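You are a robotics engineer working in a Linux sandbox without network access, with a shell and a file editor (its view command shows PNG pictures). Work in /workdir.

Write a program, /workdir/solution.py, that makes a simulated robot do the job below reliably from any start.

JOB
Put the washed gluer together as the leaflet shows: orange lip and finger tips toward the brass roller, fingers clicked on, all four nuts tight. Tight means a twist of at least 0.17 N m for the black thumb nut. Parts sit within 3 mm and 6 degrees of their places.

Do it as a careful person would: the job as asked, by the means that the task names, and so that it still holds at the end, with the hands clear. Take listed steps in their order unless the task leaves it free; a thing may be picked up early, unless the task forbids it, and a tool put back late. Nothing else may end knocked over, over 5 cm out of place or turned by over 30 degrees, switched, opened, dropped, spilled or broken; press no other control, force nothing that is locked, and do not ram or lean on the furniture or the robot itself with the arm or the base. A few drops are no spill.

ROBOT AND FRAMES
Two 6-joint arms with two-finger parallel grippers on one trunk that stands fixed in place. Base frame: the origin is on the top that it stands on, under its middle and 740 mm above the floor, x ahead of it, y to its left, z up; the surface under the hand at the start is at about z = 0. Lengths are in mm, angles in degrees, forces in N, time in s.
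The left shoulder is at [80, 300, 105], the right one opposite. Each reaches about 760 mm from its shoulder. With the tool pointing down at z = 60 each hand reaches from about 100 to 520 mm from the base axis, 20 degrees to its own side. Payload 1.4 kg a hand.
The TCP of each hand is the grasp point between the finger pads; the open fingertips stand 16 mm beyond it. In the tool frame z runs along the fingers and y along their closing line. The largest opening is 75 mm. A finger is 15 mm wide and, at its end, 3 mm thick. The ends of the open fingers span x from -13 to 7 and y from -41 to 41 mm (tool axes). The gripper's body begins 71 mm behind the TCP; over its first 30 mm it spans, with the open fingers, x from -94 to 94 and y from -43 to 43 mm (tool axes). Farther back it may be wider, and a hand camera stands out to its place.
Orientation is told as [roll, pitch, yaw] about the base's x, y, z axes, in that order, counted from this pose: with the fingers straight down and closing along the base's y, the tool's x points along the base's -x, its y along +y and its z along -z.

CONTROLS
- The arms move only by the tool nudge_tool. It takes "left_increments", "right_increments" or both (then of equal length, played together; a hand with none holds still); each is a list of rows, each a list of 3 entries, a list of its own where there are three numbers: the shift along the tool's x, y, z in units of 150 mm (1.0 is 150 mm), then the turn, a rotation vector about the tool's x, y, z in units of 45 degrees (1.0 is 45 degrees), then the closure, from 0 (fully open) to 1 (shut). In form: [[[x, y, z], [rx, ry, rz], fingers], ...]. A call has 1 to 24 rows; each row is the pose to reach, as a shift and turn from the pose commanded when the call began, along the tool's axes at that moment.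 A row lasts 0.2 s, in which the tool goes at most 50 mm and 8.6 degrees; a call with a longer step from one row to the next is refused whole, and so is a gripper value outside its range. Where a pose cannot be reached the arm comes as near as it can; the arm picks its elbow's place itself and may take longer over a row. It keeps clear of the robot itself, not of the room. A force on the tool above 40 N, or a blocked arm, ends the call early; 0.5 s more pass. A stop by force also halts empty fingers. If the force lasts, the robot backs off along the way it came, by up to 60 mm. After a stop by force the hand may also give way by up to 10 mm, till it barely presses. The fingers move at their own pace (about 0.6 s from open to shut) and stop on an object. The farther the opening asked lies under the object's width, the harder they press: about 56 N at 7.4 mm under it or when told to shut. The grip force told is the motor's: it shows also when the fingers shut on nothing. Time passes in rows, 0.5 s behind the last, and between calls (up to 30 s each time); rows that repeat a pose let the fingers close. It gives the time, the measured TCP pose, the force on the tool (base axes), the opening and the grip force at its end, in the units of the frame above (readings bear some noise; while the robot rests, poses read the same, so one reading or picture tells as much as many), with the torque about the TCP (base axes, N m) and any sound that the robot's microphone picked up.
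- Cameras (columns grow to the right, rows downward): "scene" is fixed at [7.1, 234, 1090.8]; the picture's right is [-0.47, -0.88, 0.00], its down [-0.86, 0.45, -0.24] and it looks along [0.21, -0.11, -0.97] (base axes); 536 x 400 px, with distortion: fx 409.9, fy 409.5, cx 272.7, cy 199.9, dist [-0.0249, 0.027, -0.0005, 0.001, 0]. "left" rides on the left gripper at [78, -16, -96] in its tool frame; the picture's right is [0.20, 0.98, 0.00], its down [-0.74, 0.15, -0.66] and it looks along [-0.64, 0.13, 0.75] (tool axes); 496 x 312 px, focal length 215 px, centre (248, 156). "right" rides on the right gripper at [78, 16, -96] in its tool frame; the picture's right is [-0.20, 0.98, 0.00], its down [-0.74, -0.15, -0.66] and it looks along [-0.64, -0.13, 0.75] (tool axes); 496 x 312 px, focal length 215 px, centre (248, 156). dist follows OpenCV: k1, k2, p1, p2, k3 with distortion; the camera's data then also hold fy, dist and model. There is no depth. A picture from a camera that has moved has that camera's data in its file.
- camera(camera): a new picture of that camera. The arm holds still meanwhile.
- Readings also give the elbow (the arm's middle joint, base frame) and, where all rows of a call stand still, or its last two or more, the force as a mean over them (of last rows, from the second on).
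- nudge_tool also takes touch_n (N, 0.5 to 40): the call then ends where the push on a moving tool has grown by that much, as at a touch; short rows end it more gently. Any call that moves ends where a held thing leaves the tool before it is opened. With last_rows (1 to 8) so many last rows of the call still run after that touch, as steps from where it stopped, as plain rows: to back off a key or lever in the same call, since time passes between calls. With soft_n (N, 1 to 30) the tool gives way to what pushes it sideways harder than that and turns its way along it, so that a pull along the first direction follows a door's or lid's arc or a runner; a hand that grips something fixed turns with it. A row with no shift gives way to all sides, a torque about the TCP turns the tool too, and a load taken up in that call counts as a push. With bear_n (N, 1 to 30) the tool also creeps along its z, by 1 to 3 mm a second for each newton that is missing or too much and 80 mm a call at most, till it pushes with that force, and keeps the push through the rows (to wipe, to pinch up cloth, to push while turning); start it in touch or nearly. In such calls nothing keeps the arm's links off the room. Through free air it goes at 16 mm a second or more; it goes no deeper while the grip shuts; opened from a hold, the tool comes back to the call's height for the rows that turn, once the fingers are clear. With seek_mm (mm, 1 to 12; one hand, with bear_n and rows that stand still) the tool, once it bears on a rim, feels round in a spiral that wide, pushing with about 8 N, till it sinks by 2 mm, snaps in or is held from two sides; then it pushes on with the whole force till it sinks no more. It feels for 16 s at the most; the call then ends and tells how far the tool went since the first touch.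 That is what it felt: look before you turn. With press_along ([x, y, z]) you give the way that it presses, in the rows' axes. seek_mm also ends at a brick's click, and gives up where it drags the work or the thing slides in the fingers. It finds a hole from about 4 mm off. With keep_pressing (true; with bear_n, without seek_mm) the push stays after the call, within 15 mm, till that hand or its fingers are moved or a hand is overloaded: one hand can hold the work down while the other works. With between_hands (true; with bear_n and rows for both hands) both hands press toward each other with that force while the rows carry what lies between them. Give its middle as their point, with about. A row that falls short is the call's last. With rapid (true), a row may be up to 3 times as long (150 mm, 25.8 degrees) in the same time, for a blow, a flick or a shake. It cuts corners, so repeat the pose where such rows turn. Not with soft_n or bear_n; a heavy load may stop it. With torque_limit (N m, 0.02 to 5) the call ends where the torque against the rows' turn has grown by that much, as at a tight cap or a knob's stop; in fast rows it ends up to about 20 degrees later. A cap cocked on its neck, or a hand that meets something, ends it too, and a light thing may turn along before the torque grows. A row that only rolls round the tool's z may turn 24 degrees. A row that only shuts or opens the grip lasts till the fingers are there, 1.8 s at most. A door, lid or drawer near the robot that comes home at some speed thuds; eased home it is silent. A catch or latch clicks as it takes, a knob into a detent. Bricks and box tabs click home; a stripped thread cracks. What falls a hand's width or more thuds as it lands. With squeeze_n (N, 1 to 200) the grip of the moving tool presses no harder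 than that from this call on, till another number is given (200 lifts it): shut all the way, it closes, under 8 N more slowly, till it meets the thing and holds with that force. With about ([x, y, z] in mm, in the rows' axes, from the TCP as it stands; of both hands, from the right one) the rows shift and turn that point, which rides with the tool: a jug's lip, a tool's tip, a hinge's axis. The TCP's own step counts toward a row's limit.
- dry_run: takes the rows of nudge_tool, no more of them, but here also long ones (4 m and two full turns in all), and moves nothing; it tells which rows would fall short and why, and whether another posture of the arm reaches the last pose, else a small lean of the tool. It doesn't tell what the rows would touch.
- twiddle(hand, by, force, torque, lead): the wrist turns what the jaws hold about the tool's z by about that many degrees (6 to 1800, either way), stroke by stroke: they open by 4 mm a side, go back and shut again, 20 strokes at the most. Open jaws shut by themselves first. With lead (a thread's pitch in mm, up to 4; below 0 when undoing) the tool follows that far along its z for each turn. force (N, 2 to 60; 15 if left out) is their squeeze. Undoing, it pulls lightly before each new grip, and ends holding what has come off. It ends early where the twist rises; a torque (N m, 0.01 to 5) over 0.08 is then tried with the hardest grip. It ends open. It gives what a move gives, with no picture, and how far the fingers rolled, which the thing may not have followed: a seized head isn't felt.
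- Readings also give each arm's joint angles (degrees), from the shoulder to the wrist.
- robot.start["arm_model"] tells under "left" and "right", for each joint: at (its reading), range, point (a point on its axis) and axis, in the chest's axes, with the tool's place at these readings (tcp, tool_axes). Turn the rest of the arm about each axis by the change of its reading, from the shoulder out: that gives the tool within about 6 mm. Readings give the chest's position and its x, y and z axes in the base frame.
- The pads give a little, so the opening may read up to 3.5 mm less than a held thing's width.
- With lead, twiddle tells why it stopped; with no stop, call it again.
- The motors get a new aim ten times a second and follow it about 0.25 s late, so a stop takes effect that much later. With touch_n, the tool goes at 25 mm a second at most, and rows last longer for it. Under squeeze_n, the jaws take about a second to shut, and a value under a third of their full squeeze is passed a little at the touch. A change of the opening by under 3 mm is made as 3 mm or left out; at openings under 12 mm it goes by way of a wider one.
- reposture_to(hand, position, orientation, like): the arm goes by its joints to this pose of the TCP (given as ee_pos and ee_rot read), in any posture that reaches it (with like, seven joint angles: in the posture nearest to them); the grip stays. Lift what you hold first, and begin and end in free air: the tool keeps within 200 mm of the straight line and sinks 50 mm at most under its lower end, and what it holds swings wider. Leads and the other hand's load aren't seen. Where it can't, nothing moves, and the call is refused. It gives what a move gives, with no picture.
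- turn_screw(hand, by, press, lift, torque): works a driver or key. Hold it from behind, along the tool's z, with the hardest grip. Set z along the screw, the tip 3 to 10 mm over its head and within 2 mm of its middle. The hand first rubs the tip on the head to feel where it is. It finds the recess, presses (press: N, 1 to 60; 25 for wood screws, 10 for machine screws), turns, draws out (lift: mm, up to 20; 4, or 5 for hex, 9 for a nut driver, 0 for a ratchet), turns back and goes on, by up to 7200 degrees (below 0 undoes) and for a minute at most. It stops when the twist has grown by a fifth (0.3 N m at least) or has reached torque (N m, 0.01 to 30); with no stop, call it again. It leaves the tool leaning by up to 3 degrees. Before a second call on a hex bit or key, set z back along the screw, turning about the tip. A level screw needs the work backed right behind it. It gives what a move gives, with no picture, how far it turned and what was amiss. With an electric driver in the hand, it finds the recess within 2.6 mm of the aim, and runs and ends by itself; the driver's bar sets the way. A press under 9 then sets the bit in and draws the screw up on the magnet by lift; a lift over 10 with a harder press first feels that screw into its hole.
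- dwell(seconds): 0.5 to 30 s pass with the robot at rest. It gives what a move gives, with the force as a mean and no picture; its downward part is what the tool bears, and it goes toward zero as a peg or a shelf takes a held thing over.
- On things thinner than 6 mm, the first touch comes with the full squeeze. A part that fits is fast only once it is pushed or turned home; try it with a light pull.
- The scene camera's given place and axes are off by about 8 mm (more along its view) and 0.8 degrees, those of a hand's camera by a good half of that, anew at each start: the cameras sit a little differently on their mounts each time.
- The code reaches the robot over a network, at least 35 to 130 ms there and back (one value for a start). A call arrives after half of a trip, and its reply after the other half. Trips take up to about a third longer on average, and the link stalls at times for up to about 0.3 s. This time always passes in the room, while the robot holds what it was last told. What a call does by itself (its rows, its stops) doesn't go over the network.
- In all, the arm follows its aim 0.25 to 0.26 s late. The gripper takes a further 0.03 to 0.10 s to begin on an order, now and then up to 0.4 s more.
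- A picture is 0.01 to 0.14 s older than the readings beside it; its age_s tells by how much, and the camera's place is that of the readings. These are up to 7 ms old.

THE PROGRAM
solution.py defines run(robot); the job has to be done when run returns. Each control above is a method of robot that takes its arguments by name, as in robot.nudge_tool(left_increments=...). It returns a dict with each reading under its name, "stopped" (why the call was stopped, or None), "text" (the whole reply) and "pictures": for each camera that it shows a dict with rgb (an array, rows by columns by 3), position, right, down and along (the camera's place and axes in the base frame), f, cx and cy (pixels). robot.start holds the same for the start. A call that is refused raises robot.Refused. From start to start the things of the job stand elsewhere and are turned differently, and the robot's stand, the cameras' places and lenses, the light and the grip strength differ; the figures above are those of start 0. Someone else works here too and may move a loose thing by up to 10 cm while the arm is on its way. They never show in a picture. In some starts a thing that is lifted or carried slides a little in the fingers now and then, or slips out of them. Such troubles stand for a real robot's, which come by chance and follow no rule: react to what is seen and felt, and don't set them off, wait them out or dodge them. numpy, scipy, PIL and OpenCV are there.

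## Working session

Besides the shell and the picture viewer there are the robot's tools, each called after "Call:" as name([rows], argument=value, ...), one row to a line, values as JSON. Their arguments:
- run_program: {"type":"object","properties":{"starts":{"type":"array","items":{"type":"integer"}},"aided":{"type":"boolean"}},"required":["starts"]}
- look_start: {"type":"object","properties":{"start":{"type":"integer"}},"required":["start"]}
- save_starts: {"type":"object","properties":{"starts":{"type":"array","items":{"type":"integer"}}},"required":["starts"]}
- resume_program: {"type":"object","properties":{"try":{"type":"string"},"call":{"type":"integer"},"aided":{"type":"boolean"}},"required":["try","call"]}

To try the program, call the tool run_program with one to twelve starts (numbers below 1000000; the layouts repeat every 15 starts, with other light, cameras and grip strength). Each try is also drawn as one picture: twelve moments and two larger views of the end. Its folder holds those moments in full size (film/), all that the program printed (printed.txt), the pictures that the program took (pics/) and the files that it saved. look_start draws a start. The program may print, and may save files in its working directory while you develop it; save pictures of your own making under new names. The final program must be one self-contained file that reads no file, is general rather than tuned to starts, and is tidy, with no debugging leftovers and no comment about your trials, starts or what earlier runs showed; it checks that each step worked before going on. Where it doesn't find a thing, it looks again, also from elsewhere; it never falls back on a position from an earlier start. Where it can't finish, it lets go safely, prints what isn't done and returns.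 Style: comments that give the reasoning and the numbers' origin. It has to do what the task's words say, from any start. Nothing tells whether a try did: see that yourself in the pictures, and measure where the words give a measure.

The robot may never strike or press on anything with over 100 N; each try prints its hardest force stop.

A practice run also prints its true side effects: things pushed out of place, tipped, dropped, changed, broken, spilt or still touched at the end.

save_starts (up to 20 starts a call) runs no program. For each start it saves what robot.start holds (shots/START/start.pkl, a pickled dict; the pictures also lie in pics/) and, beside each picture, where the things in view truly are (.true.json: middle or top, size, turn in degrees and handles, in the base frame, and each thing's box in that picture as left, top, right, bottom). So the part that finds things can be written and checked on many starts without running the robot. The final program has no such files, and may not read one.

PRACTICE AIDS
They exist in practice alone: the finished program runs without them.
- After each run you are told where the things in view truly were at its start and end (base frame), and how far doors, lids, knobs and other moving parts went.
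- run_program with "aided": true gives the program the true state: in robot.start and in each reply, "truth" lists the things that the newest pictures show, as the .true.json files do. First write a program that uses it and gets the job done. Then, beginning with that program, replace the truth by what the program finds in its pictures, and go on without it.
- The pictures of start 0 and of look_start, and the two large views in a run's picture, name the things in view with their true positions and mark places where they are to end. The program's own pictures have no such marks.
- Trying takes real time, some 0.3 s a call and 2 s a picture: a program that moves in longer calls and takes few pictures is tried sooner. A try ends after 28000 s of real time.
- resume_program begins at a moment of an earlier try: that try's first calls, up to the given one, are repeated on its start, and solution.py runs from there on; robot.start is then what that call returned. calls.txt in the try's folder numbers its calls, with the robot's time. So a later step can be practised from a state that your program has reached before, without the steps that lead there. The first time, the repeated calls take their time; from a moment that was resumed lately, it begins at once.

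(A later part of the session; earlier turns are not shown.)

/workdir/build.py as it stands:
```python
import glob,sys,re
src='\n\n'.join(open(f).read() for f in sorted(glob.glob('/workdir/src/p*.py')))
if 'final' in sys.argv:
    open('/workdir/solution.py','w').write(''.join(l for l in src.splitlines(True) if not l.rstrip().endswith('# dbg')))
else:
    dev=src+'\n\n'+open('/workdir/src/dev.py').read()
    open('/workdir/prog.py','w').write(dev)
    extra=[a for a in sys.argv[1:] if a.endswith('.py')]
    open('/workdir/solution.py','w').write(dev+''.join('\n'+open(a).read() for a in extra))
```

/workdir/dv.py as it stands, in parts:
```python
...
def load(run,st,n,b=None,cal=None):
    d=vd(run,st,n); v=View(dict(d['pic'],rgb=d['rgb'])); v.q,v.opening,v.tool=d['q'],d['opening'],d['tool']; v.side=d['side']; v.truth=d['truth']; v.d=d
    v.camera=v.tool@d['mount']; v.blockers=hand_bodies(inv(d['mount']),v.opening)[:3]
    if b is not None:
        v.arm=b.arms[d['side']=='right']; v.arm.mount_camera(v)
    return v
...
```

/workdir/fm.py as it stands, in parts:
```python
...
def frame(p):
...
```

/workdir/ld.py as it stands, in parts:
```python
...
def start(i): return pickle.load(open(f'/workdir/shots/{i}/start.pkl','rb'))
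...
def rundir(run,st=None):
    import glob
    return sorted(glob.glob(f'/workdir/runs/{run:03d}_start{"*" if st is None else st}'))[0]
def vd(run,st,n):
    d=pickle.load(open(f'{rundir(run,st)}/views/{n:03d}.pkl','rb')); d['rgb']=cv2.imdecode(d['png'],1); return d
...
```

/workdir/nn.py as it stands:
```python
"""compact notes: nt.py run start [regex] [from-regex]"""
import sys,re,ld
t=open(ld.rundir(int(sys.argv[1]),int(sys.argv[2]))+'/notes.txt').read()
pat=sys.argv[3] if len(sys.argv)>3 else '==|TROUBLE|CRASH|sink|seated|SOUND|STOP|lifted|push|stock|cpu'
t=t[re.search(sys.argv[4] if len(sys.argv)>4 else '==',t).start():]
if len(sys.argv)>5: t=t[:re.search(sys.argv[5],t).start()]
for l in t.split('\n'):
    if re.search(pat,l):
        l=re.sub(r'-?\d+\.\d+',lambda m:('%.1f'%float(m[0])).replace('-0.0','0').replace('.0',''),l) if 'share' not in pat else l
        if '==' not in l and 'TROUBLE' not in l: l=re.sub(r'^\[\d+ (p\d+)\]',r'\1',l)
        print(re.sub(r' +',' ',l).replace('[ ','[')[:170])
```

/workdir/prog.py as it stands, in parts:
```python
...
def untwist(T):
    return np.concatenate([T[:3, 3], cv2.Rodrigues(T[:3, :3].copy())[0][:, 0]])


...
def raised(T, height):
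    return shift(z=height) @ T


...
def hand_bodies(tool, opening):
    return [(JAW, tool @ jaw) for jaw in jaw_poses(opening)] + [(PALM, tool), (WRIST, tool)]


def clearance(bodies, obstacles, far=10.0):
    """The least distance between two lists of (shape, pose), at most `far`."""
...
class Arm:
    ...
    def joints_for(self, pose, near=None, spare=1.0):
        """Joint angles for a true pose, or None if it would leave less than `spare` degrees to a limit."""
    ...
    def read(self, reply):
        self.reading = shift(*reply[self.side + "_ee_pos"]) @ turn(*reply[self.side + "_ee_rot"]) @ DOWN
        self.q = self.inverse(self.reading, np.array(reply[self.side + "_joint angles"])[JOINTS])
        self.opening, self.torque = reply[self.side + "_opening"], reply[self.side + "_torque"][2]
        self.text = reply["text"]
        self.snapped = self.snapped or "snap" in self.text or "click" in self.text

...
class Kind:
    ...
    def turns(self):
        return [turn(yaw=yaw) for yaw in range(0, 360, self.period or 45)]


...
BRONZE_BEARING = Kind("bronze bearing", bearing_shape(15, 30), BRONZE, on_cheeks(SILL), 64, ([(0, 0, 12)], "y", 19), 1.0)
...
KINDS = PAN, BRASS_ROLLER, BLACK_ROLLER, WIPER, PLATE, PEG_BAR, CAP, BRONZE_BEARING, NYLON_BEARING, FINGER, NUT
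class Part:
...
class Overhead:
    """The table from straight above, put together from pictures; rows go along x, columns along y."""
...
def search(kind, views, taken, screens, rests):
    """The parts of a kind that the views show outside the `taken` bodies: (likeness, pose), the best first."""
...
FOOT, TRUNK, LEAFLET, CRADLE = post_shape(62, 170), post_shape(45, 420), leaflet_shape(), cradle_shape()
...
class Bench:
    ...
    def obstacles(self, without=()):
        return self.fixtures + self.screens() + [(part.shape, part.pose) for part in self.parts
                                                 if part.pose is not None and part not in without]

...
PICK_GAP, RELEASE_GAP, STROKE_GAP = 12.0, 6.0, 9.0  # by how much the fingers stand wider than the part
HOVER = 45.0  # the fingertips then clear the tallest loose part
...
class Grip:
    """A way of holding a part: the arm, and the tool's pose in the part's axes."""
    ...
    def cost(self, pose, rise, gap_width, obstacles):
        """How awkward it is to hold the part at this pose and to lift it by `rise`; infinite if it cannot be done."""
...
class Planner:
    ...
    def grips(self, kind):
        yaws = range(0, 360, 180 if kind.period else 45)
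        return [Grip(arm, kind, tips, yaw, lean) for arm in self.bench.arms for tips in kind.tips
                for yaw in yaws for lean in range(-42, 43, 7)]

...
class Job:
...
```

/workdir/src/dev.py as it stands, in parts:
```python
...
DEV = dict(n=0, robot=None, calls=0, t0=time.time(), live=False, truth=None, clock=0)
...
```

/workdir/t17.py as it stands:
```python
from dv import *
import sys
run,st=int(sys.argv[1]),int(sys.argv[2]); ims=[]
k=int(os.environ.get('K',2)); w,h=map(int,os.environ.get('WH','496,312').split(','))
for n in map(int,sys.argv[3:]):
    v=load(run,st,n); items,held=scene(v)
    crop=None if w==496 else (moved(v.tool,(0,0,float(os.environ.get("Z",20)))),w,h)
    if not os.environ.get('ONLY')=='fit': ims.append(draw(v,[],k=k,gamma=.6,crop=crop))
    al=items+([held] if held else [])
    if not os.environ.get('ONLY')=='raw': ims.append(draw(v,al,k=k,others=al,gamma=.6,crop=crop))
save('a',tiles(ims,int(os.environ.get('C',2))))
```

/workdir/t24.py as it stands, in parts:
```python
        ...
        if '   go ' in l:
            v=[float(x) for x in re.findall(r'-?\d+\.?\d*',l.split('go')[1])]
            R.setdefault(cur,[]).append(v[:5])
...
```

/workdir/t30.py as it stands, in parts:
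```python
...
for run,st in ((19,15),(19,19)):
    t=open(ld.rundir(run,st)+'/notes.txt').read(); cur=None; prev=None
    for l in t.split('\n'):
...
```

Call:
run_program(starts=[30,31,32,33,34,35])

```text
start 30: the program ran to its end; ended at 179 s after 119 calls; force stops 0; side effects: none; picture: runs/021_start30/film.png
truly, at the start (base frame, mm): bronze bearing middle [223.0, 408.0, 15.0], turned -103.0 degrees; nylon bearing middle [336.0, -325.0, 16.0], turned -104.0 degrees; red cheek cap middle [367.0, 482.0, 5.0], turned -88.0 degrees; bronze bearing middle [199.0, 487.0, 15.0], turned -83.0 degrees; nylon bearing middle [526.0, -299.0, 16.0], turned -58.0 degrees; red cheek cap middle [270.0, -393.0, 5.0], turned -69.0 degrees; steel glue pan middle [192.0, 301.0, 12.0], turned -95.0 degrees; brass glue roller middle [324.0, 315.0, 25.0], turned -90.0 degrees; black rubber roller middle [396.0, 315.0, 25.0], turned -90.0 degrees; orange wiper bar middle [311.0, -193.0, 8.0], turned -90.0 degrees; peg bar middle [363.0, -190.0, 11.0], turned -90.0 degrees; steel feed plate middle [227.0, -197.0, 17.0], turned -98.0 degrees; black thumb nut middle [143.0, 44.0, 7.0], turned -118.0 degrees; black thumb nut middle [211.0, 172.0, 7.0], turned -89.0 degrees; black thumb nut middle [189.0, 125.0, 7.0], turned -77.0 degrees; black thumb nut middle [180.0, -55.0, 7.0], turned -85.0 degrees
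truly, at the end (base frame, mm): bronze bearing middle [223.0, 408.0, 15.0], turned -103.0 degrees; nylon bearing middle [336.0, -325.0, 16.0], turned -104.0 degrees; red cheek cap middle [367.0, 482.0, 5.0], turned -88.0 degrees; bronze bearing middle [199.0, 487.0, 15.0], turned -83.0 degrees; nylon bearing middle [526.0, -299.0, 16.0], turned -58.0 degrees; red cheek cap middle [270.0, -393.0, 5.0], turned -69.0 degrees; steel glue pan middle [355.0, 61.0, 28.0], turned 90.0 degrees; brass glue roller middle [324.0, 315.0, 25.0], turned -90.0 degrees; black rubber roller middle [396.0, 315.0, 25.0], turned -90.0 degrees; orange wiper bar middle [311.0, -193.0, 8.0], turned -90.0 degrees; peg bar middle [363.0, -190.0, 11.0], turned -90.0 degrees; steel feed plate middle [227.0, -197.0, 17.0], turned -98.0 degrees; black thumb nut middle [143.0, 44.0, 7.0], turned -118.0 degrees; black thumb nut middle [211.0, 172.0, 7.0], turned -89.0 degrees; black thumb nut middle [189.0, 125.0, 7.0], turned -77.0 degrees; black thumb nut middle [180.0, -55.0, 7.0], turned -85.0 degrees
Stopped (bronze bearing: there is no way to take it there). Not done: bronze bearing, bronze bearing, brass roller, wiper bar, peg bar, brass finger, brass finger, brass finger, nylon bearing, nylon bearing, black roller, red cap, red cap, thumb nut, thumb nut, thumb nut, thumb nut, feed plate

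start 31: the program ran to its end; ended at 2665 s after 1546 calls; force stops 0; side effects: none; picture: runs/021_start31/film.png
truly, at the start (base frame, mm): bronze bearing middle [200.0, 411.0, 15.0], turned -117.0 degrees; nylon bearing middle [318.0, -342.0, 16.0], turned -95.0 degrees; red cheek cap middle [347.0, 453.0, 5.0], turned -110.0 degrees; bronze bearing middle [139.0, 417.0, 15.0], turned -73.0 degrees; nylon bearing middle [523.0, -315.0, 16.0], turned -73.0 degrees; red cheek cap middle [232.0, -384.0, 5.0], turned -106.0 degrees; steel glue pan middle [188.0, 280.0, 12.0], turned -78.0 degrees; brass glue roller middle [324.0, 315.0, 25.0], turned -90.0 degrees; black rubber roller middle [396.0, 315.0, 25.0], turned -90.0 degrees; orange wiper bar middle [310.0, -196.0, 8.0], turned -93.0 degrees; peg bar middle [368.0, -177.0, 11.0], turned -89.0 degrees; steel feed plate middle [222.0, -171.0, 17.0], turned -88.0 degrees; black thumb nut middle [164.0, 76.0, 7.0], turned -91.0 degrees; black thumb nut middle [208.0, 72.0, 7.0], turned -100.0 degrees; black thumb nut middle [172.0, 15.0, 7.0], turned -82.0 degrees; black thumb nut middle [223.0, -13.0, 7.0], turned -84.0 degrees
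truly, at the end (base frame, mm): bronze bearing middle [355.0, 150.0, 41.0], turned -90.0 degrees; nylon bearing middle [355.0, 150.0, 72.0], turned 90.0 degrees; red cheek cap middle [354.0, 150.0, 95.0], turned -90.0 degrees; nylon bearing middle [355.0, -30.0, 72.0], turned -90.0 degrees; red cheek cap middle [354.0, -31.0, 95.0], turned -90.0 degrees; steel glue pan middle [356.0, 61.0, 26.0], turned 90.0 degrees; brass glue roller middle [354.0, 61.0, 46.0], turned 90.0 degrees; black rubber roller middle [354.0, 59.0, 80.0], turned 90.0 degrees; orange wiper bar middle [315.0, 60.0, 49.0], turned -90.0 degrees; peg bar middle [405.0, 59.0, 52.0], turned -90.0 degrees; steel feed plate middle [289.0, 60.0, 70.0], turned -90.0 degrees; black thumb nut middle [383.0, 150.0, 106.0], turned -56.0 degrees; black thumb nut middle [327.0, 150.0, 106.0], turned -68.0 degrees; black thumb nut middle [327.0, -30.0, 106.0], turned 171.0 degrees; black thumb nut middle [383.0, -30.0, 106.0], turned -146.0 degrees; brass stripper finger middle [392.0, 103.0, 64.0], turned -90.0 degrees
The gluer is put together.

start 32: the program ran to its end; ended at 2416 s after 1378 calls; force stops 0; side effects: none; picture: runs/021_start32/film.png
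truly, at the start (base frame, mm): bronze bearing middle [150.0, 425.0, 15.0], turned -115.0 degrees; nylon bearing middle [207.0, -353.0, 16.0], turned -62.0 degrees; red cheek cap middle [234.0, 459.0, 5.0], turned -62.0 degrees; bronze bearing middle [344.0, 494.0, 15.0], turned -79.0 degrees; nylon bearing middle [385.0, -317.0, 16.0], turned -52.0 degrees; red cheek cap middle [312.0, -396.0, 5.0], turned -91.0 degrees; steel glue pan middle [239.0, 284.0, 12.0], turned -95.0 degrees; brass glue roller middle [324.0, 315.0, 25.0], turned -90.0 degrees; black rubber roller middle [396.0, 315.0, 25.0], turned -90.0 degrees; orange wiper bar middle [315.0, -179.0, 8.0], turned -91.0 degrees; peg bar middle [372.0, -180.0, 11.0], turned -94.0 degrees; steel feed plate middle [222.0, -163.0, 17.0], turned -96.0 degrees; black thumb nut middle [146.0, 26.0, 7.0], turned -83.0 degrees; black thumb nut middle [222.0, 115.0, 7.0], turned -98.0 degrees; black thumb nut middle [194.0, 42.0, 7.0], turned -95.0 degrees; black thumb nut middle [167.0, -49.0, 7.0], turned -99.0 degrees
truly, at the end (base frame, mm): red cheek cap middle [355.0, 150.0, 95.0], turned -90.0 degrees; bronze bearing middle [355.0, 150.0, 41.0], turned -90.0 degrees; nylon bearing middle [355.0, 150.0, 72.0], turned -90.0 degrees; red cheek cap middle [355.0, -31.0, 95.0], turned -90.0 degrees; steel glue pan middle [355.0, 61.0, 26.0], turned 90.0 degrees; brass glue roller middle [355.0, 60.0, 46.0], turned 90.0 degrees; black rubber roller middle [355.0, 60.0, 80.0], turned 90.0 degrees; orange wiper bar middle [316.0, 60.0, 49.0], turned -90.0 degrees; peg bar middle [405.0, 59.0, 52.0], turned -90.0 degrees; steel feed plate middle [289.0, 60.0, 70.0], turned -90.0 degrees; black thumb nut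 middle [327.0, 150.0, 106.0], turned -12.0 degrees; black thumb nut middle [383.0, 150.0, 106.0], turned -25.0 degrees; black thumb nut middle [327.0, -30.0, 106.0], turned -158.0 degrees; black thumb nut middle [383.0, -30.0, 106.0], turned -158.0 degrees; brass stripper finger middle [393.0, 103.0, 64.0], turned -90.0 degrees; brass stripper finger middle [393.0, 15.0, 64.0], turned -90.0 degrees
The gluer is put together.

start 33: the program ran to its end; ended at 2195 s after 1390 calls; force stops 1, the hardest at 44 N; side effects: none; picture: runs/021_start33/film.png
truly, at the start (base frame, mm): bronze bearing middle [162.0, 420.0, 15.0], turned -96.0 degrees; nylon bearing middle [225.0, -349.0, 16.0], turned -105.0 degrees; red cheek cap middle [363.0, 474.0, 5.0], turned -59.0 degrees; bronze bearing middle [223.0, 413.0, 15.0], turned -100.0 degrees; nylon bearing middle [484.0, -332.0, 16.0], turned -108.0 degrees; red cheek cap middle [225.0, -297.0, 5.0], turned -112.0 degrees; steel glue pan middle [214.0, 293.0, 12.0], turned -64.0 degrees; brass glue roller middle [324.0, 315.0, 25.0], turned -90.0 degrees; black rubber roller middle [396.0, 315.0, 25.0], turned -90.0 degrees; orange wiper bar middle [302.0, -186.0, 8.0], turned -89.0 degrees; peg bar middle [350.0, -175.0, 11.0], turned -88.0 degrees; steel feed plate middle [233.0, -170.0, 17.0], turned -93.0 degrees; black thumb nut middle [165.0, 55.0, 7.0], turned -77.0 degrees; black thumb nut middle [193.0, 138.0, 7.0], turned -116.0 degrees; black thumb nut middle [169.0, 10.0, 7.0], turned -85.0 degrees; black thumb nut middle [219.0, -48.0, 7.0], turned -110.0 degrees
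truly, at the end (base frame, mm): bronze bearing middle [352.0, 18.0, 41.0], turned -74.0 degrees; nylon bearing middle [353.0, 17.0, 72.0], turned -74.0 degrees; red cheek cap middle [302.0, 189.0, 95.0], turned -74.0 degrees; bronze bearing middle [302.0, 190.0, 41.0], turned -74.0 degrees; nylon bearing middle [302.0, 190.0, 72.0], turned 106.0 degrees; red cheek cap middle [352.0, 17.0, 95.0], turned -73.0 degrees; steel glue pan middle [326.0, 107.0, 28.0], turned 107.0 degrees; brass glue roller middle [327.0, 104.0, 47.0], turned 106.0 degrees; black rubber roller middle [327.0, 104.0, 82.0], turned 107.0 degrees; orange wiper bar middle [289.0, 93.0, 49.0], turned -74.0 degrees; peg bar middle [375.0, 117.0, 52.0], turned -74.0 degrees; steel feed plate middle [233.0, -170.0, 17.0], turned -93.0 degrees; black thumb nut middle [329.0, 198.0, 107.0], turned -56.0 degrees; black thumb nut middle [193.0, 138.0, 7.0], turned -116.0 degrees; black thumb nut middle [169.0, 11.0, 7.0], turned -84.0 degrees; black thumb nut middle [219.0, -48.0, 7.0], turned -110.0 degrees
Stopped (thumb nut: stopped in row 14 (left hand): the arm was blocked (hand on something outside); the commanded pose is now the measured one). Not done: thumb nut, thumb nut, thumb nut, thumb nut, feed plate

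start 34: the program ran to its end; ended at 1325 s after 865 calls; force stops 0; side effects: gluer finger0 is still touched; picture: runs/021_start34/film.png
truly, at the start (base frame, mm): bronze bearing middle [253.0, 399.0, 15.0], turned -99.0 degrees; nylon bearing middle [379.0, -282.0, 16.0], turned -79.0 degrees; red cheek cap middle [294.0, 482.0, 5.0], turned -75.0 degrees; bronze bearing middle [211.0, 504.0, 15.0], turned -67.0 degrees; nylon bearing middle [485.0, -356.0, 16.0], turned -68.0 degrees; red cheek cap middle [283.0, -390.0, 5.0], turned -108.0 degrees; steel glue pan middle [213.0, 280.0, 12.0], turned -98.0 degrees; brass glue roller middle [324.0, 315.0, 25.0], turned -90.0 degrees; black rubber roller middle [396.0, 315.0, 25.0], turned -90.0 degrees; orange wiper bar middle [291.0, -208.0, 8.0], turned -91.0 degrees; peg bar middle [453.0, -208.0, 11.0], turned -92.0 degrees; steel feed plate middle [106.0, -103.0, 7.0], turned -85.0 degrees; black thumb nut middle [166.0, 96.0, 7.0], turned -105.0 degrees; black thumb nut middle [224.0, 163.0, 7.0], turned -93.0 degrees; black thumb nut middle [186.0, 45.0, 7.0], turned -118.0 degrees; black thumb nut middle [214.0, -57.0, 7.0], turned -74.0 degrees
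truly, at the end (base frame, mm): bronze bearing middle [355.0, -30.0, 41.0], turned -90.0 degrees; nylon bearing middle [379.0, -282.0, 16.0], turned -79.0 degrees; red cheek cap middle [294.0, 482.0, 5.0], turned -75.0 degrees; bronze bearing middle [355.0, 150.0, 41.0], turned -90.0 degrees; nylon bearing middle [485.0, -356.0, 16.0], turned -68.0 degrees; red cheek cap middle [283.0, -390.0, 5.0], turned -108.0 degrees; steel glue pan middle [355.0, 61.0, 26.0], turned 90.0 degrees; brass glue roller middle [354.0, 59.0, 46.0], turned 90.0 degrees; black rubber roller middle [396.0, 315.0, 25.0], turned -90.0 degrees; orange wiper bar middle [315.0, 59.0, 49.0], turned -90.0 degrees; peg bar middle [326.0, 316.0, 153.0], turned -77.0 degrees; steel feed plate middle [106.0, -103.0, 7.0], turned -85.0 degrees; black thumb nut middle [166.0, 96.0, 7.0], turned -105.0 degrees; black thumb nut middle [225.0, 153.0, 7.0], turned -92.0 degrees; black thumb nut middle [186.0, 45.0, 7.0], turned -118.0 degrees; black thumb nut middle [214.0, -57.0, 7.0], turned -74.0 degrees
Stopped (a hand cannot put down what it holds). Not done: brass finger, nylon bearing, nylon bearing, black roller, red cap, red cap, thumb nut, thumb nut, thumb nut, thumb nut, feed plate

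start 35: the program ran to its end; ended at 2957 s after 1874 calls; force stops 2, the hardest at 46 N; side effects: none; picture: runs/021_start35/film.png
truly, at the start (base frame, mm): nylon bearing middle [250.0, -260.0, 16.0], turned -93.0 degrees; red cheek cap middle [412.0, 468.0, 5.0], turned -87.0 degrees; bronze bearing middle [238.0, 463.0, 15.0], turned -93.0 degrees; nylon bearing middle [343.0, -364.0, 16.0], turned -80.0 degrees; red cheek cap middle [223.0, -363.0, 5.0], turned -98.0 degrees; steel glue pan middle [169.0, 277.0, 12.0], turned -89.0 degrees; brass glue roller middle [324.0, 315.0, 25.0], turned -90.0 degrees; black rubber roller middle [396.0, 315.0, 25.0], turned -90.0 degrees; orange wiper bar middle [317.0, -196.0, 8.0], turned -88.0 degrees; peg bar middle [474.0, -126.0, 11.0], turned -86.0 degrees; steel feed plate middle [163.0, -164.0, 7.0], turned -81.0 degrees; black thumb nut middle [210.0, 157.0, 7.0], turned -108.0 degrees; black thumb nut middle [193.0, 94.0, 7.0], turned -121.0 degrees; black thumb nut middle [166.0, 10.0, 7.0], turned -84.0 degrees; black thumb nut middle [188.0, -40.0, 7.0], turned -78.0 degrees; brass stripper finger middle [422.0, -103.0, 7.0], turned 20.0 degrees
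truly, at the end (base frame, mm): bronze bearing middle [364.0, -25.0, 41.0], turned 121.0 degrees; nylon bearing middle [364.0, -25.0, 72.0], turned -59.0 degrees; red cheek cap middle [271.0, 129.0, 95.0], turned -61.0 degrees; bronze bearing middle [271.0, 129.0, 41.0], turned -59.0 degrees; nylon bearing middle [271.0, 130.0, 72.0], turned 121.0 degrees; red cheek cap middle [364.0, -24.0, 95.0], turned -59.0 degrees; steel glue pan middle [318.0, 52.0, 26.0], turned 121.0 degrees; brass glue roller middle [317.0, 51.0, 46.0], turned 121.0 degrees; black rubber roller middle [318.0, 53.0, 80.0], turned 121.0 degrees; orange wiper bar middle [284.0, 31.0, 49.0], turned -59.0 degrees; peg bar middle [360.0, 78.0, 52.0], turned -59.0 degrees; steel feed plate middle [163.0, -164.0, 7.0], turned -81.0 degrees; black thumb nut middle [177.0, 138.0, 7.0], turned 152.0 degrees; black thumb nut middle [295.0, 144.0, 106.0], turned -96.0 degrees; black thumb nut middle [332.0, 80.0, 48.0], turned -73.0 degrees; black thumb nut middle [189.0, -39.0, 7.0], turned -80.0 degrees
Stopped (thumb nut: the frame is not where it was). Not done: thumb nut, thumb nut, thumb nut, thumb nut, feed plate
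```

```bash
cd /workdir && cat > ss.py <<'E'
"""one line a move: ss.py run start... [env F=regex to keep]"""
import sys,re,ld,os
for st in sys.argv[2:]:
    t=open(ld.rundir(int(sys.argv[1]),int(st))+'/notes.txt').read(); out=[]
    for blk in re.split(r'\n(?=\[\d+ p-?\d+\] ==)',t)[1:]:
        L=[l for l in blk.split('\n') if l.startswith('[')]; m=re.search(r"p(\d+)\] == (.*) \('(.).*, (-?\d+)\) (\w)",L[0])
        s=f"p{m[1]} {m[2][:9]} {m[3]}{m[4]}{'' if m[5]=='T' else ' relay'}"
        num=lambda l:[float(x) for x in re.findall(r'-?\d+\.?\d*',l.split(']',1)[1])]
        fr=[num(l)[0] for l in L if '  frame' in l]
        if fr: s+=' f%.0f'%(100*min(fr))
        k=0
        for l in L:
            if ' sink ' in l and num(l): s+=' s%.1f'%num(l)[-1]
            if ' feel ' in l: s+=' F%.1f'%num(l)[-1]
            if ' push ' in l: s+=' P%.0f%s'%(num(l)[0],'+' if 'True' in l else '-')
            if 'SLID' in l and max(map(abs,num(l)[2:]))>2.5: s+=' SLID(%.0f,%.0f,%.0f)'%tuple(num(l)[i] for i in (2,4,6))
            if ' fitted ' in l: s+=' in%.0f:%.1f'%(100*num(l)[0],num(l)[2])
            if 'WIDE' in l: s+=' WIDE%.0f(%.0f,%.0f)'%(100*num(l)[0],*num(l)[2:4])
            if ' idle ' in l: s+=' idle%.0f/%.0f'%(100*num(l)[0],num(l)[1])
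            if ' stroke 30' in l: k+=1
            if ' stroke 200' in l: s+=f' {k}x['+' '.join(l.split()[5:][-7:])+']'
            if any(w in l for w in ('TROUBLE','SOUND','CRASH')): s+=' | '+re.sub(r'stopped in row \d+ \(\w+ hand\): |TROUBLE |; the commanded.*','',l.split(']',1)[1])[:50].strip()
        out.append(s)
    print('---',st); print('\n'.join(o[:260] for o in out if re.search(os.environ.get('F','.'),o)))
E
python3 ss.py 21 31 32; grep -h "stock\|errors\|mount" runs/021_start30/notes.txt | cut -c1-150; tail -3 runs/021_start30/notes.txt; tail -1 runs/021_start3[1-5]/notes.txt | grep cpu
```

```text
--- 31
p26 glue pan l0 f78 s0.4 in95:0.2
p33 bronze be l7 f80 s-0.5 in87:0.2
p40 bronze be l-7 relay
p44 bronze be r14 f88 s0.6 in85:-0.0
p51 brass rol l7 f85 s0.7 in90:-0.6
p59 wiper bar r14 f82 s-0.0 in98:-1.3
p66 peg bar r21 f47 WIDE59(1,1) WIDE50(0,1) s13.0 SLID(4,3,-4) | the way is out of reach
p74 peg bar r21 | the held thing left the tool
p81 peg bar r21 f49 WIDE62(-0,2) WIDE43(-5,10) s0.6 in91:-0.6
p88 brass fin r21 f58 WIDE38(95,-18) WIDE37(57,-16) WIDE34(80,-23) s5.7 F1.6 s0.7 P13+ in85:0.6
p96 brass fin r0 relay
p100 brass fin l7 f69 s1.1 P19+ in92:0.0
p107 brass fin r28 relay
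p111 brass fin l7 f87 s0.9 P13+ in88:0.4
p118 nylon bea r0 relay
p122 nylon bea l7 f84 s0.8 in91:0.1
p129 nylon bea r14 | it is not where it was
p135 nylon bea r14 f82 SLID(-3,-2,-0) s-0.8 in82:-0.3
p143 black rol l7 f91 s-0.4 in79:-0.5
p150 red cap l7 f88 s0.3 in88:-0.1
p156 red cap r14 | the pose is out of reach
p158 red cap r21 | there is no free way
p158 red cap r14 f80 s-1.1 in87:-0.1
p165 thumb nut l7 f82 s6.2 in94:7.0
p171 turn nut l7 f86 in95:6.2 idle6/160 14x[32 56] in96:0.6
p173 thumb nut l7 f91 s6.5 in89:6.7
p179 turn nut l0 f86 in93:6.2 idle4/170 13x[20 14 21 37 61] in96:0.4
p181 thumb nut r14 f78 s5.2 in95:6.1
p187 turn nut r21 f65 WIDE65(-1,0) in76:7.7 idle10/120 19x[26 14 6 19 27 39 64] in92:0.2
p189 thumb nut r14 f86 s4.9 in98:5.6
p195 turn nut r14 f79 in90:6.0 idle7/130 17x[28 44 51] in92:0.1
p197 feed plat r14 f88 s-1.7 in84:-0.2
--- 32
p32 glue pan l0 f70 s0.6 in65:0.1
p39 bronze be l7 f86 s0.2 in89:-0.2
p46 bronze be l14 f86 s-0.1 in86:-0.2
p53 brass rol l7 f77 s0.1 in90:-0.7
p61 wiper bar r7 f92 SLID(3,3,-1) s-0.8 in88:-1.3
p69 peg bar r21 f65 s0.2 in87:0.0
p76 brass fin r14 f88 s5.3 F2.4 s0.3 P25+ in93:0.4
p83 brass fin r7 relay
p87 brass fin l7 f78 s6.6 F3.9 s1.6 P10+ in97:-0.2
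p94 brass fin r28 relay
p98 brass fin l7 | it is not where it was
p104 brass fin l7 f84 s6.6 F4.1 s1.1 P16+ in96:-0.1
p111 nylon bea r0 relay
p115 nylon bea l7 f88 s0.5 in88:-0.2
p122 nylon bea r7 f81 s-1.6 in96:-0.7
p130 black rol l7 f94 s0.7 in93:-0.5
p137 red cap l7 f86 s0.5 in91:-0.3
p143 red cap r14 f84 s-1.0 in96:-0.2
p149 thumb nut l7 f87 s6.6 in97:6.9
p155 turn nut l7 f91 in94:6.5 idle4/170 13x[48 56] in97:0.4
p157 thumb nut l7 f93 s6.8 in93:6.8
p163 turn nut l0 f92 in95:7.1 idle5/170 13x[9 17 20 24 30 45 46] in93:1.1
p165 thumb nut r14 f79 s6.6 in96:8.5
p171 turn nut r14 f76 in88:6.6 idle3/130 17x[27 40 51] in93:0.3
p173 thumb nut r7 f87 s4.2 in95:6.4
p180 turn nut r7 f81 in98:6.6 idle5/170 13x[25 39 53] in96:0.7
p182 feed plat r7 f59 SLID(-1,3,-0) s-1.1 in87:-1.1
[13 p3] mount left 0.90 [-2.4   3.03 -6.93  0.53  0.3   0.58]
[42 p13] mount right 0.87 [ 1.66  5.44 -3.51 -0.08 -0.37  0.07]
[84 p26] errors [ 2.23  0.41 -0.7  -2.8  -1.18  1.57 -0.21  0.22 -0.59  0.07  0.31 -0.07 -0.46  2.86 -2.6   0.11 -0.82 -0.15] [-2.85 -0.16 -0.4   4.29
[84 p26] stock glue pan 0.88@206,295,1,173 0.38@216,-192,-0,-7
[84 p26] stock brass roller 0.77@337,305,24,177
[84 p26] stock black roller 0.80@409,299,25,176 0.41@104,232,25,163
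[84 p26] stock wiper bar 0.89@289,-204,-1,-3
[84 p26] stock feed plate 0.90@216,-204,9,169
[84 p26] stock peg bar 0.91@353,-203,-0,-3
[84 p26] stock red cap 0.90@389,471,-0,-0 0.89@248,-403,-0,17
[84 p26] stock bronze bearing 0.86@219,480,0,8 0.62@240,402,-0,-14 0.43@320,524,-0,15
[84 p26] stock nylon bearing 0.92@319,-337,0,164 0.90@511,-321,0,29 0.49@373,233,-0,-7
[84 p26] stock brass finger 0.97@416,-178,-0,76 0.96@433,-107,-0,86 0.95@503,-211,-0,59 0.69@256,433,0,-97
[84 p26] stock thumb nut 0.94@176,-60,-0,-0 0.90@195,119,-0,0 0.90@218,166,0,-0 0.83@144,39,-0,0 0.51@447,396,-0,0
[116 p33] TROUBLE there is no way to take it there
[116 p33] TROUBLE there is no way to take it there
[119 p33] cpu 42.65 real 193.01 clock 178.70tail: option used in invalid context -- 1
```

```bash
cd /workdir && python3 ss.py 21 33 34 35
```

```text
--- 33
p32 glue pan l0 f75 s1.4 in84:0.2
p39 bronze be l7 f76 s0.4 in73:0.9
p46 bronze be l14 f72 s-1.7 in90:-0.2
p53 brass rol l7 f85 s1.7 in84:1.3
p60 wiper bar r7 f87 s10.6 SLID(-1,-0,4) s14.4 s15.4 s7.4 SLID(0,1,7) s-0.0 in83:-0.4
p75 peg bar r14 f62 WIDE45(27,-10) s0.9 in88:-0.1
p82 brass fin r14 f74 s5.0 F0.7 P25+ in86:0.4
p90 brass fin r21 f61 WIDE33(80,-19) WIDE36(81,-24) s5.2 F2.3 s0.9 P19+ in89:0.8
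p97 brass fin r0 relay
p101 brass fin l7 f78 SLID(-0,-1,-4) s4.8 F1.7 s0.7 P13+ in90:-0.6
p109 nylon bea r7 relay
p113 nylon bea l7 f66 SLID(2,2,-4) s0.9 in94:1.9
p120 nylon bea r0 f56 WIDE53(49,1) s-0.1 in90:0.3
p127 black rol l7 f83 s1.0 in78:-0.5
p134 red cap l7 f62 s0.7 WIDE36(85,4) in77:-0.5
p140 red cap r-14 relay
p144 red cap r7 f85 s-1.4 in91:-0.6
p151 thumb nut l7 f60 SLID(0,1,4) WIDE35(22,-4) s4.9 in96:6.5
p158 turn nut l0 f81 in92:6.0 idle6/170 | it is not on its stud in96:0.9
p160 thumb nut l7 f76 in94:0.3 | the hand is held up
p161 thumb nut l14 f64 in94:0.7 | the hand is held up
p162 thumb nut l7 f70 in90:1.0 | the hand is held up
p163 thumb nut l7 f75 in88:0.5 in89:0.5 | the hand is held up | in recovery the force on the tool passed its limi | in recovery the held thing left the tool
p183 thumb nut l7 f36 WIDE33(50,-36) | the frame is not where it was
p206 thumb nut l7 f32 WIDE36(53,-16) | the frame is not where it was
p229 thumb nut l7 f28 WIDE31(62,28) | the frame is not where it was
p252 thumb nut l7 | the arm was blocked (hand on something outside)
p270 thumb nut l7 | the arm was blocked (hand on something outside)
p288 thumb nut l7 | the arm was blocked (hand on something outside)
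--- 34
p33 glue pan l0 f59 s0.6 WIDE52(1,-4) in80:0.7
p40 bronze be l7 f80 s-0.4 in91:0.7
p47 bronze be l14 f78 s-1.4 in95:-0.1
p55 brass rol l7 f84 s-0.3 in94:-0.1
p62 wiper bar r7 f86 s8.7 SLID(-1,1,6) s18.8 s18.8 s18.5 s0.2 in90:-1.3
p74 peg bar r21 f52 WIDE39(-5,2) WIDE65(0,2) s0.3 WIDE53(2,1) in87:2.2
p81 brass fin r14 f70 s1.3 P19+ in86:0.1
p88 brass fin r-14 relay
p92 brass fin l7 f65 s6.0 F2.3 s1.2 P22+ WIDE21(80,29) in84:-0.2
p99 brass fin l14 relay
p103 brass fin l7 f53 s-1.5 P31- s-0.1 P31- s-0.5 P31- s0.2 P31- s-0.5 P31- s0.0 P31- s0.2 P31- s-0.6 P31- s0.7 P31- WIDE28(90,4) s-0.4 P31- WIDE29(80,-1) WIDE28(63,4) | the hand is held up | in recovery the hand is held up | in recovery the hand is held up | 
--- 35
p33 glue pan l0 f61 WIDE48(2,-2) WIDE55(2,-2) s1.2 in79:-0.1
p40 bronze be l7 f85 s-0.5 in89:-0.7
p47 bronze be l0 relay
p51 bronze be r7 f88 s-1.5 in86:-0.5
p58 brass rol l7 f61 WIDE82(2,-1) WIDE88(2,-2) s-0.5 in90:-0.2
p66 wiper bar r14 f90 s0.6 in92:-0.9
p73 peg bar r21 f70 SLID(-0,5,1) s10.9 SLID(1,-3,3) s-1.5 in74:0.4
p82 brass fin r14 f78 SLID(0,3,-2) | it is out of reach
p87 brass fin r14 f36 SLID(-0,3,-2) s3.5 P31- WIDE33(75,-13) | the frame is not where it was
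p95 brass fin r21 f71 SLID(0,3,-2) s4.5 F5.1 s4.9 s4.8 F5.3 s4.8 s4.8 F5.4 s5.2 s4.5 F0.6 P22+ in90:0.3
p105 brass fin r7 relay
p109 brass fin l7 | it is not where it was
p115 brass fin l-21 relay
p119 brass fin l7 f64 WIDE37(98,7) s1.9 P16+ in95:-0.0
p126 brass fin r-14 relay SLID(0,3,-0)
p130 brass fin l7 f89 s0.9 P16+ in85:0.3
p137 nylon bea r0 relay
p141 nylon bea l7 f87 s0.0 in88:-0.6
p148 nylon bea r7 f70 s-1.3 in85:-0.4
p155 black rol l7 f92 s-0.3 in84:0.6
p163 red cap l7 f87 s0.9 in88:-0.1
p169 red cap r14 f79 s-0.0 in81:-0.4
p175 thumb nut l7 f83 s5.5 in96:6.2
p181 turn nut l7 f89 in96:6.3 idle5/170 | it is not on its stud in95:0.2
p183 thumb nut l7 f76 in97:0.4 in96:-0.1 | the hand is held up | in recovery the force on the tool passed its limi | in recovery the force on the tool passed its limi | in recovery the held thing left the tool
p204 thumb nut l7 f11 s-4.6 in36:24.1 WIDE40(10,35) | the frame is not where it was
p230 thumb nut l7 f23 WIDE84(-1,48) in95:1.1 | the hand is held up
p250 thumb nut l7 f66 in91:0.2 in81:0.5 | the hand is held up | in recovery the held thing left the tool
p271 thumb nut l7 | the hand is held up
p291 thumb nut l7 f17 WIDE35(81,23) | the frame is not where it was
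p315 thumb nut l7 f20 WIDE30(52,18) | the frame is not where it was
p339 thumb nut l7 f15 WIDE33(88,24) | the frame is not where it was
p363 thumb nut l7 f15 WIDE34(90,19) | the frame is not where it was
p387 thumb nut l7 f23 WIDE32(75,35) | the frame is not where it was
```

```bash
cd /workdir && export OMP_NUM_THREADS=1 OPENBLAS_NUM_THREADS=1 && cat >> src/dev.py <<'E'
def restore(job, folder, left):
    b = job.bench; d = pickle.load(open(f'{folder}/state/{left:02d}.pkl', 'rb')); K = {k.name: k for k in KINDS}
    b.frame = d['frame']; b.leaflet = [(LEAFLET, p) for p in d['leaflet']]; b.fixtures += [(CRADLE, p) for p in d['cradles']]
    b.last_seen = {K[n]: p for n, p in d['last_seen'].items()}; b.parts = []
    for e in d['parts']:
        p = Part(K[e['kind']], e['pose']); vars(p).update({k: v for k, v in e.items() if k != 'kind'}); b.parts.append(p)
    for a, e in zip(b.arms, d['arms']): vars(a).update(e)
    b.bare = Overhead.__new__(Overhead); vars(b.bare).update(pickle.load(open(f'{folder}/state/bare.pkl', 'rb')))
    DEV['calls'], DEV['n'] = d['calls'], d['n']
    return d
E
cat >> dv.py <<'E'
def job_at(run,st,left):
    class R: start=ld.start(st%15); Refused=KeyError
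    j=Job(R); restore(j,ld.rundir(run,st),left); return j
E
python3 build.py; cat > t31.py <<'E'
from dv import *
j=job_at(21,30,18); b=j.bench; pl=j.planner; k=BRONZE_BEARING; G=pl.grips(k)
print(untwist(b.frame)*U)
for g in G:
    c=min(g.cost(b.frame@k.seats[0]@t,k.entry+14,RELEASE_GAP,b.obstacles()) for t in k.turns())
    s=[g.cost(p.pose,HOVER,PICK_GAP,b.obstacles([p])) for p in b.parts if p.kind is k]
    if min(c,*s)<np.inf: print(g.key,np.round([c,*s],1))
a=b.arms[0]; print(a.offsets,a.limits.T)
for lean in (0,7,14,21):
  for yaw in (0,180):
    g=Grip(a,k,k.tips[0],yaw,lean); t=b.frame@k.seats[0]@g.tool
    print(lean,yaw,a.joints_for(t,spare=-20),a.joints_for(raised(t,78),spare=-20),[round(clearance(hand_bodies(raised(t,h),25),b.obstacles()),1) for h in (0,26,52,78)])
E
python3 t31.py; python3 nn.py 21 30 . 'step 19' 'step 18'
```

```text
[355.93  46.8    0.     0.     0.    -2.76]
('left', (0, 0, 12), 0, -21) [inf 1.8 1.6]
('left', (0, 0, 12), 0, -14) [inf 1.1 1.1]
('left', (0, 0, 12), 0, -7) [inf 0.7 0.8]
('left', (0, 0, 12), 0, 0) [inf 0.6 0.7]
('left', (0, 0, 12), 0, 7) [inf 0.6 0.7]
('left', (0, 0, 12), 0, 14) [inf 0.8 1. ]
('left', (0, 0, 12), 0, 21) [inf 1.2 1.3]
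('left', (0, 0, 12), 0, 28) [inf 1.8 1.9]
('left', (0, 0, 12), 0, 35) [inf 2.5 2.6]
('left', (0, 0, 12), 0, 42) [inf 3.4 3.5]
('left', (0, 0, 12), 180, -42) [inf 3.5 3.6]
('left', (0, 0, 12), 180, -35) [inf 2.8 2.7]
('left', (0, 0, 12), 180, -28) [inf 2.4 2. ]
('left', (0, 0, 12), 180, -21) [inf inf 1.6]
('left', (0, 0, 12), 180, -14) [inf inf 1.8]
[ 2.23  0.41 -0.7  -2.8  -1.18  1.57] [[-148.   -88.    39.7  -88.     2.  -118. ]
 [ 173.   118.   175.    88.   178.   118. ]]
0 0 [23.43 26.58 88.57 68.36 90.91 21.41] [23.34 26.05 71.55 85.91 90.91 21.32] [np.float64(0.3), np.float64(7.3), np.float64(8.0), 10.0]
0 180 None None [np.float64(0.3), np.float64(7.3), np.float64(8.0), 10.0]
7 0 [24.8  20.13 96.73 60.28 93.79 22.67] [24.7  19.08 80.32 77.72 93.78 22.57] [np.float64(0.3), np.float64(7.2), np.float64(9.9), 10.0]
7 180 None None [np.float64(0.3), np.float64(7.2), np.float64(9.9), 10.0]
14 0 [ 26.37  14.03 104.57  52.28  96.99  23.76] [26.26 12.5  88.61 69.76 96.96 23.65] [np.float64(0.3), np.float64(7.2), 10.0, 10.0]
14 180 None None [np.float64(0.3), np.float64(7.2), 10.0, 10.0]
21 0 [ 28.13   8.31 112.15  44.28 100.5   24.65] [ 28.01   6.26  96.55  61.91 100.47  24.53] [np.float64(0.3), np.float64(7.2), 10.0, 10.0]
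21 180 None None [np.float64(0.3), np.float64(7.2), 10.0, 10.0]
step 19 clock 87.6
[84 p26] == glue pan ('left', (-37, 12, 15), 180, 0) True [355.9 46.8 14.1 0. 0. -2.8]
p27 lying 0.8 0.8 275 [-0.8 1.3 0.1 -0.2 0 0]
p27 go 2 [0.2 0.1 -0.2] 0.1 [0 0 0 0 0 0]
p28 lying 0.7 0.7 267 [0.5 0.4 -1.5 0.4 0.2 0.3]
p28 at grasp [0.7 -0.1 0.7]
p28 closed 2.5 [-0.2 0.2 -0.1] 55.7
p28 go 0 [-0.7 0.1 0.1] 1.5 [0 0 0 0 0 0]
p28 lifted 1.5 2.5
p29 held SLID 69/82 [0.2 -0.4 1.6 0 -0.1 -0.4]
p30 held 91/93 [-0.1 0 0 0.3 -0.2 0.2]
p30 frame 0.8 313 [-0.6 0.9 0.8 -0.1 -0.1 0.2]
p30 go 0 [-0.1 0.3 -0.2] 1.5 [0 -0.1 0 0. -0. 0]
p31 held 89/90 [-0.1 -0.1 0 0.3 -0.2 0.2]
p31 frame 0.7 286 [-0.2 0.2 0.1 -0.4 -0.3 -0.1]
p31 line up [-0.8 0.8 -0.4 0.5 0.4 0]
p31 go 0 [-0.9 -0.2 -1] 1.6 [0 -0.1 0 0. -0. 0]
p32 held 90/91 [-0.1 -0.1 0 0.3 -0.1 0.2]
p32 frame 0.7 329 [-0.2 0.2 -0.3 -0.6 0 -0.1]
p32 line up [-1.6 -0.1 -1.7 0.1 0.8 -0.3]
p32 go 2 [-0.4 -0.1 -0.2] 1.5 [0 0 -0.1 0.1 0 0]
p32 sink 0.4,-0.9,2.9 0.5,-0.2,2.6 0.3,-0.1,1.7
p32 released [0 -0.2 -0.1]
p33 frame 0.7 319 [-0.2 0.3 -0.4 -0.4 0.1 -0.3]
p33 fitted 0.7 236 2.5
p33 
```

```bash
cd /workdir && python3 nn.py 21 33 . 'p158\] == turn' 'p161\] ==' | cut -c1-120;  python3 nn.py 21 35 'stroke|TROUBLE' 'p181\] == turn' 'p183\] ==' | cut -c1-120; python3 nn.py 21 34 . 'p103\] ==' 'p111\]' | cut -c1-120
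```

```text
p158] == turn nut ('left', (0, 0, 3.5), 0, 0) True
p158 go 0 [-0.4 0.2 0.1] 0 [0. 0 0 0 0 0]
p159 frame 0.8 238 [-0.1 -0.2 0.1 -0.2 -0.2 -0.1]
p159 fitted 0.9 128 6
p159 go 0 [-0.3 0.6 -0.5] 0.1 [-0. 0 0 -0.1 -0. 0]
p159 idle 0.1 170
p159 stroke 30 5.5 4 6 2
p159 stroke 30 5 2 0 -6
p159 stroke 30 4.6 0 1 2
p159 stroke 30 4.1 1 5 3
p159 stroke 30 3.6 7 5 1
p159 stroke 30 3.1 6 2 2
p159 stroke 30 2.7 3 4 5
p159 stroke 30 2.2 3 3 0
p159 stroke 30 1.7 5 3 6
p159 stroke 30 1.3 2 -2 6
p159 stroke 30 0.8 3 1 4
[879 p159] TROUBLE it is not on its stud
p160 frame 0.9 162 [-0.5 -0.2 -0.3 0.1 -0.1 -0.1]
p160 fitted 1 127 0.9
[882 p160] == thumb nut ('left', (0, 0, 2), 0, 7) True [373.2 146.4 99.8 0. 0. -0.8]
p161 frame 0.8 51 [-0.5 0 0.6 0.2 0 0.1]
p161 fitted 0.9 104 0.3
p161 go 4 [-2.2 12.9 8.4 ] -2 [1.1 1.2 -0.8 -1.5 -1.5 0.8]
[892 p161] TROUBLE the hand is held up
[892 
p182 stroke 30 5.5 5 4 2
p182 stroke 30 5.1 1 4 8
p182 stroke 30 4.6 7 1 6
p182 stroke 30 4.1 6 3 2
p182 stroke 30 3.6 6 6 1
p182 stroke 30 3.2 3 2 10
p182 stroke 30 2.7 6 7 -8
p182 stroke 30 2.2 2 1 3
p182 stroke 30 1.7 6 6 -3
p182 stroke 30 1.3 6 5 8
p182 stroke 30 0.8 2 2 3
p182 stroke 30 0.3 6 5 -2
p182 stroke 30 0 2 24
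[1064 p182] TROUBLE it is not on its stud
p103] == brass finger ('left', (0, 0, 3), 0, 7) True [399.9 106.1 56.8 0. 0. 0.6 ]
p104 lying 0.9 0.9 183 [1.9 -0.1 -0.2 0.1 0 0.1]
p104 go 1 [-0.3 0.1 -0.7] 0.3 [0 0 0 0 0 -0.1]
p105 lying 0.9 0.9 183 [0.4 0.4 -0.2 -0.1 0 -0.2 ]
p105 at grasp [0.3 -0.5 0.8]
p105 closed 13 [0.2 -0.4 0.8] 51.1
p105 go 0 [-0.5 -1.1 0.3] -0.1 [-0.1 0 0 0 0 -0.1 ]
p105 lifted -0.1 13
p106 held 94/92 [0.2 0.1 0.1 0.1 -0.3 0.1]
p107 held 90/91 [0.3 0.1 0 0 -0.6 0]
p107 frame 0.9 184 [0.7 -0.6 0.1 0.1 -0.1 0]
p107 go 0 [0.3 -0.1 0.1] -0.1 [-0.1 -0.1 0.1 0 0 -0.1]
p108 held 91/96 [0.3 0.2 0 0.1 -0.7 0.2]
p108 frame 0.9 182 [0.3 -0.8 -0.5 -0.1 0 0]
p108 pegs 0.9 165 [-0.1 0.2 -0.3 0.1 -0.3 0]
p108 line up [0.9 0.7 -0.1 0.2 0.2 0]
p108 go 0 [-0.9 0.4 -0.4] -0.2 [-0.1 -0.1 0.1 -0.1 -0.1 -0.1]
p109 held 96/97 [0.2 0.2 0 0.1 -0.8 0.2]
p109 frame 0.9 185 [0.2 -0.6 -1. 0 0 -0.1]
p109 pegs 0.9 147 [-0.1 0.2 -0.2 0.1 -0.4 0]
p109 line up [-0.4 0.9 -1.3 0.1 0.8 0.2]
p109 go 2 [0.4 0.1 0.7] -0.3 [-0.1 -0.1 0.1 -0.1 -0.1 -0.2]
p109 sink -0.4,0.5,5.3 -0.3,0.4,5.1 -0.4,0.5,5 0.8,-0.3,-1.5
p109 push 31 False
p109 go 2 [-0.2 0.6 2] 2.3 [-0.1 -0.2 0.2 -0.1 -0.1 -0.2 ]
p110 held 92/94 [0.1 0.3 0 0.2 -0.6 0.1]
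p110 frame 0.7 185 [0.2 -0.4 -0.8 0 0 -0.1]
p110 pegs 0.2 151 [0 0.2 0 0 0 0]
p110 line up [0 0.9 1.3 0 0.1 0.1]
p110 go 0 [0.2 0.3 0.1] 2.3 [-0.1 -0.2 0.2 -0.1 -0.1 -0.2]
p110 sink 0.5,0.3,4.5 0.9,0.5,-0.1
p110 push 31 False
p110 go 0 [0.1 0.7 0.6] 2.3 [-0.1 -0.2 0.2 -0.1 -0.2 -0.2 ]
[600 
```

```bash
cd /workdir && export OMP_NUM_THREADS=1 OPENBLAS_NUM_THREADS=1 && python3 - <<'E'
from dv import *
for st,n in ((33,159),(33,160),(35,182),(35,183)): print(st,n,vd(21,st,n)['opening'])
for st,c in ((33,879),(35,1064)):
    L=open(ld.rundir(21,st)+'/calls.txt').read().split('\n'); t=[float(l.split()[1]) for l in L if l]
    print(np.diff(t[c-24:c+3]).round(1))
E
K=2 WH=200,150 ONLY=raw C=4 python3 t17.py 21 33 159 160 161 162
```

```text
33 159 33.2
33 160 5.9
35 182 33.1
35 183 6.0
[5.1 1.6 2.5 2.5 2.  0.8 1.2 5.3 1.6 2.3 2.4 2.  0.8 1.4 5.2 1.6 2.3 2.4 2.1 0.8 1.4 5.3 2.  1.  1.2 0.1]
[2.1 5.2 1.9 2.4 2.4 2.1 0.8 1.2 5.2 1.7 2.4 2.4 2.1 0.8 1.5 5.3 1.8 2.4 2.4 0.9 1.4 4.1 1.4 1.1 1.2 0.1]
```

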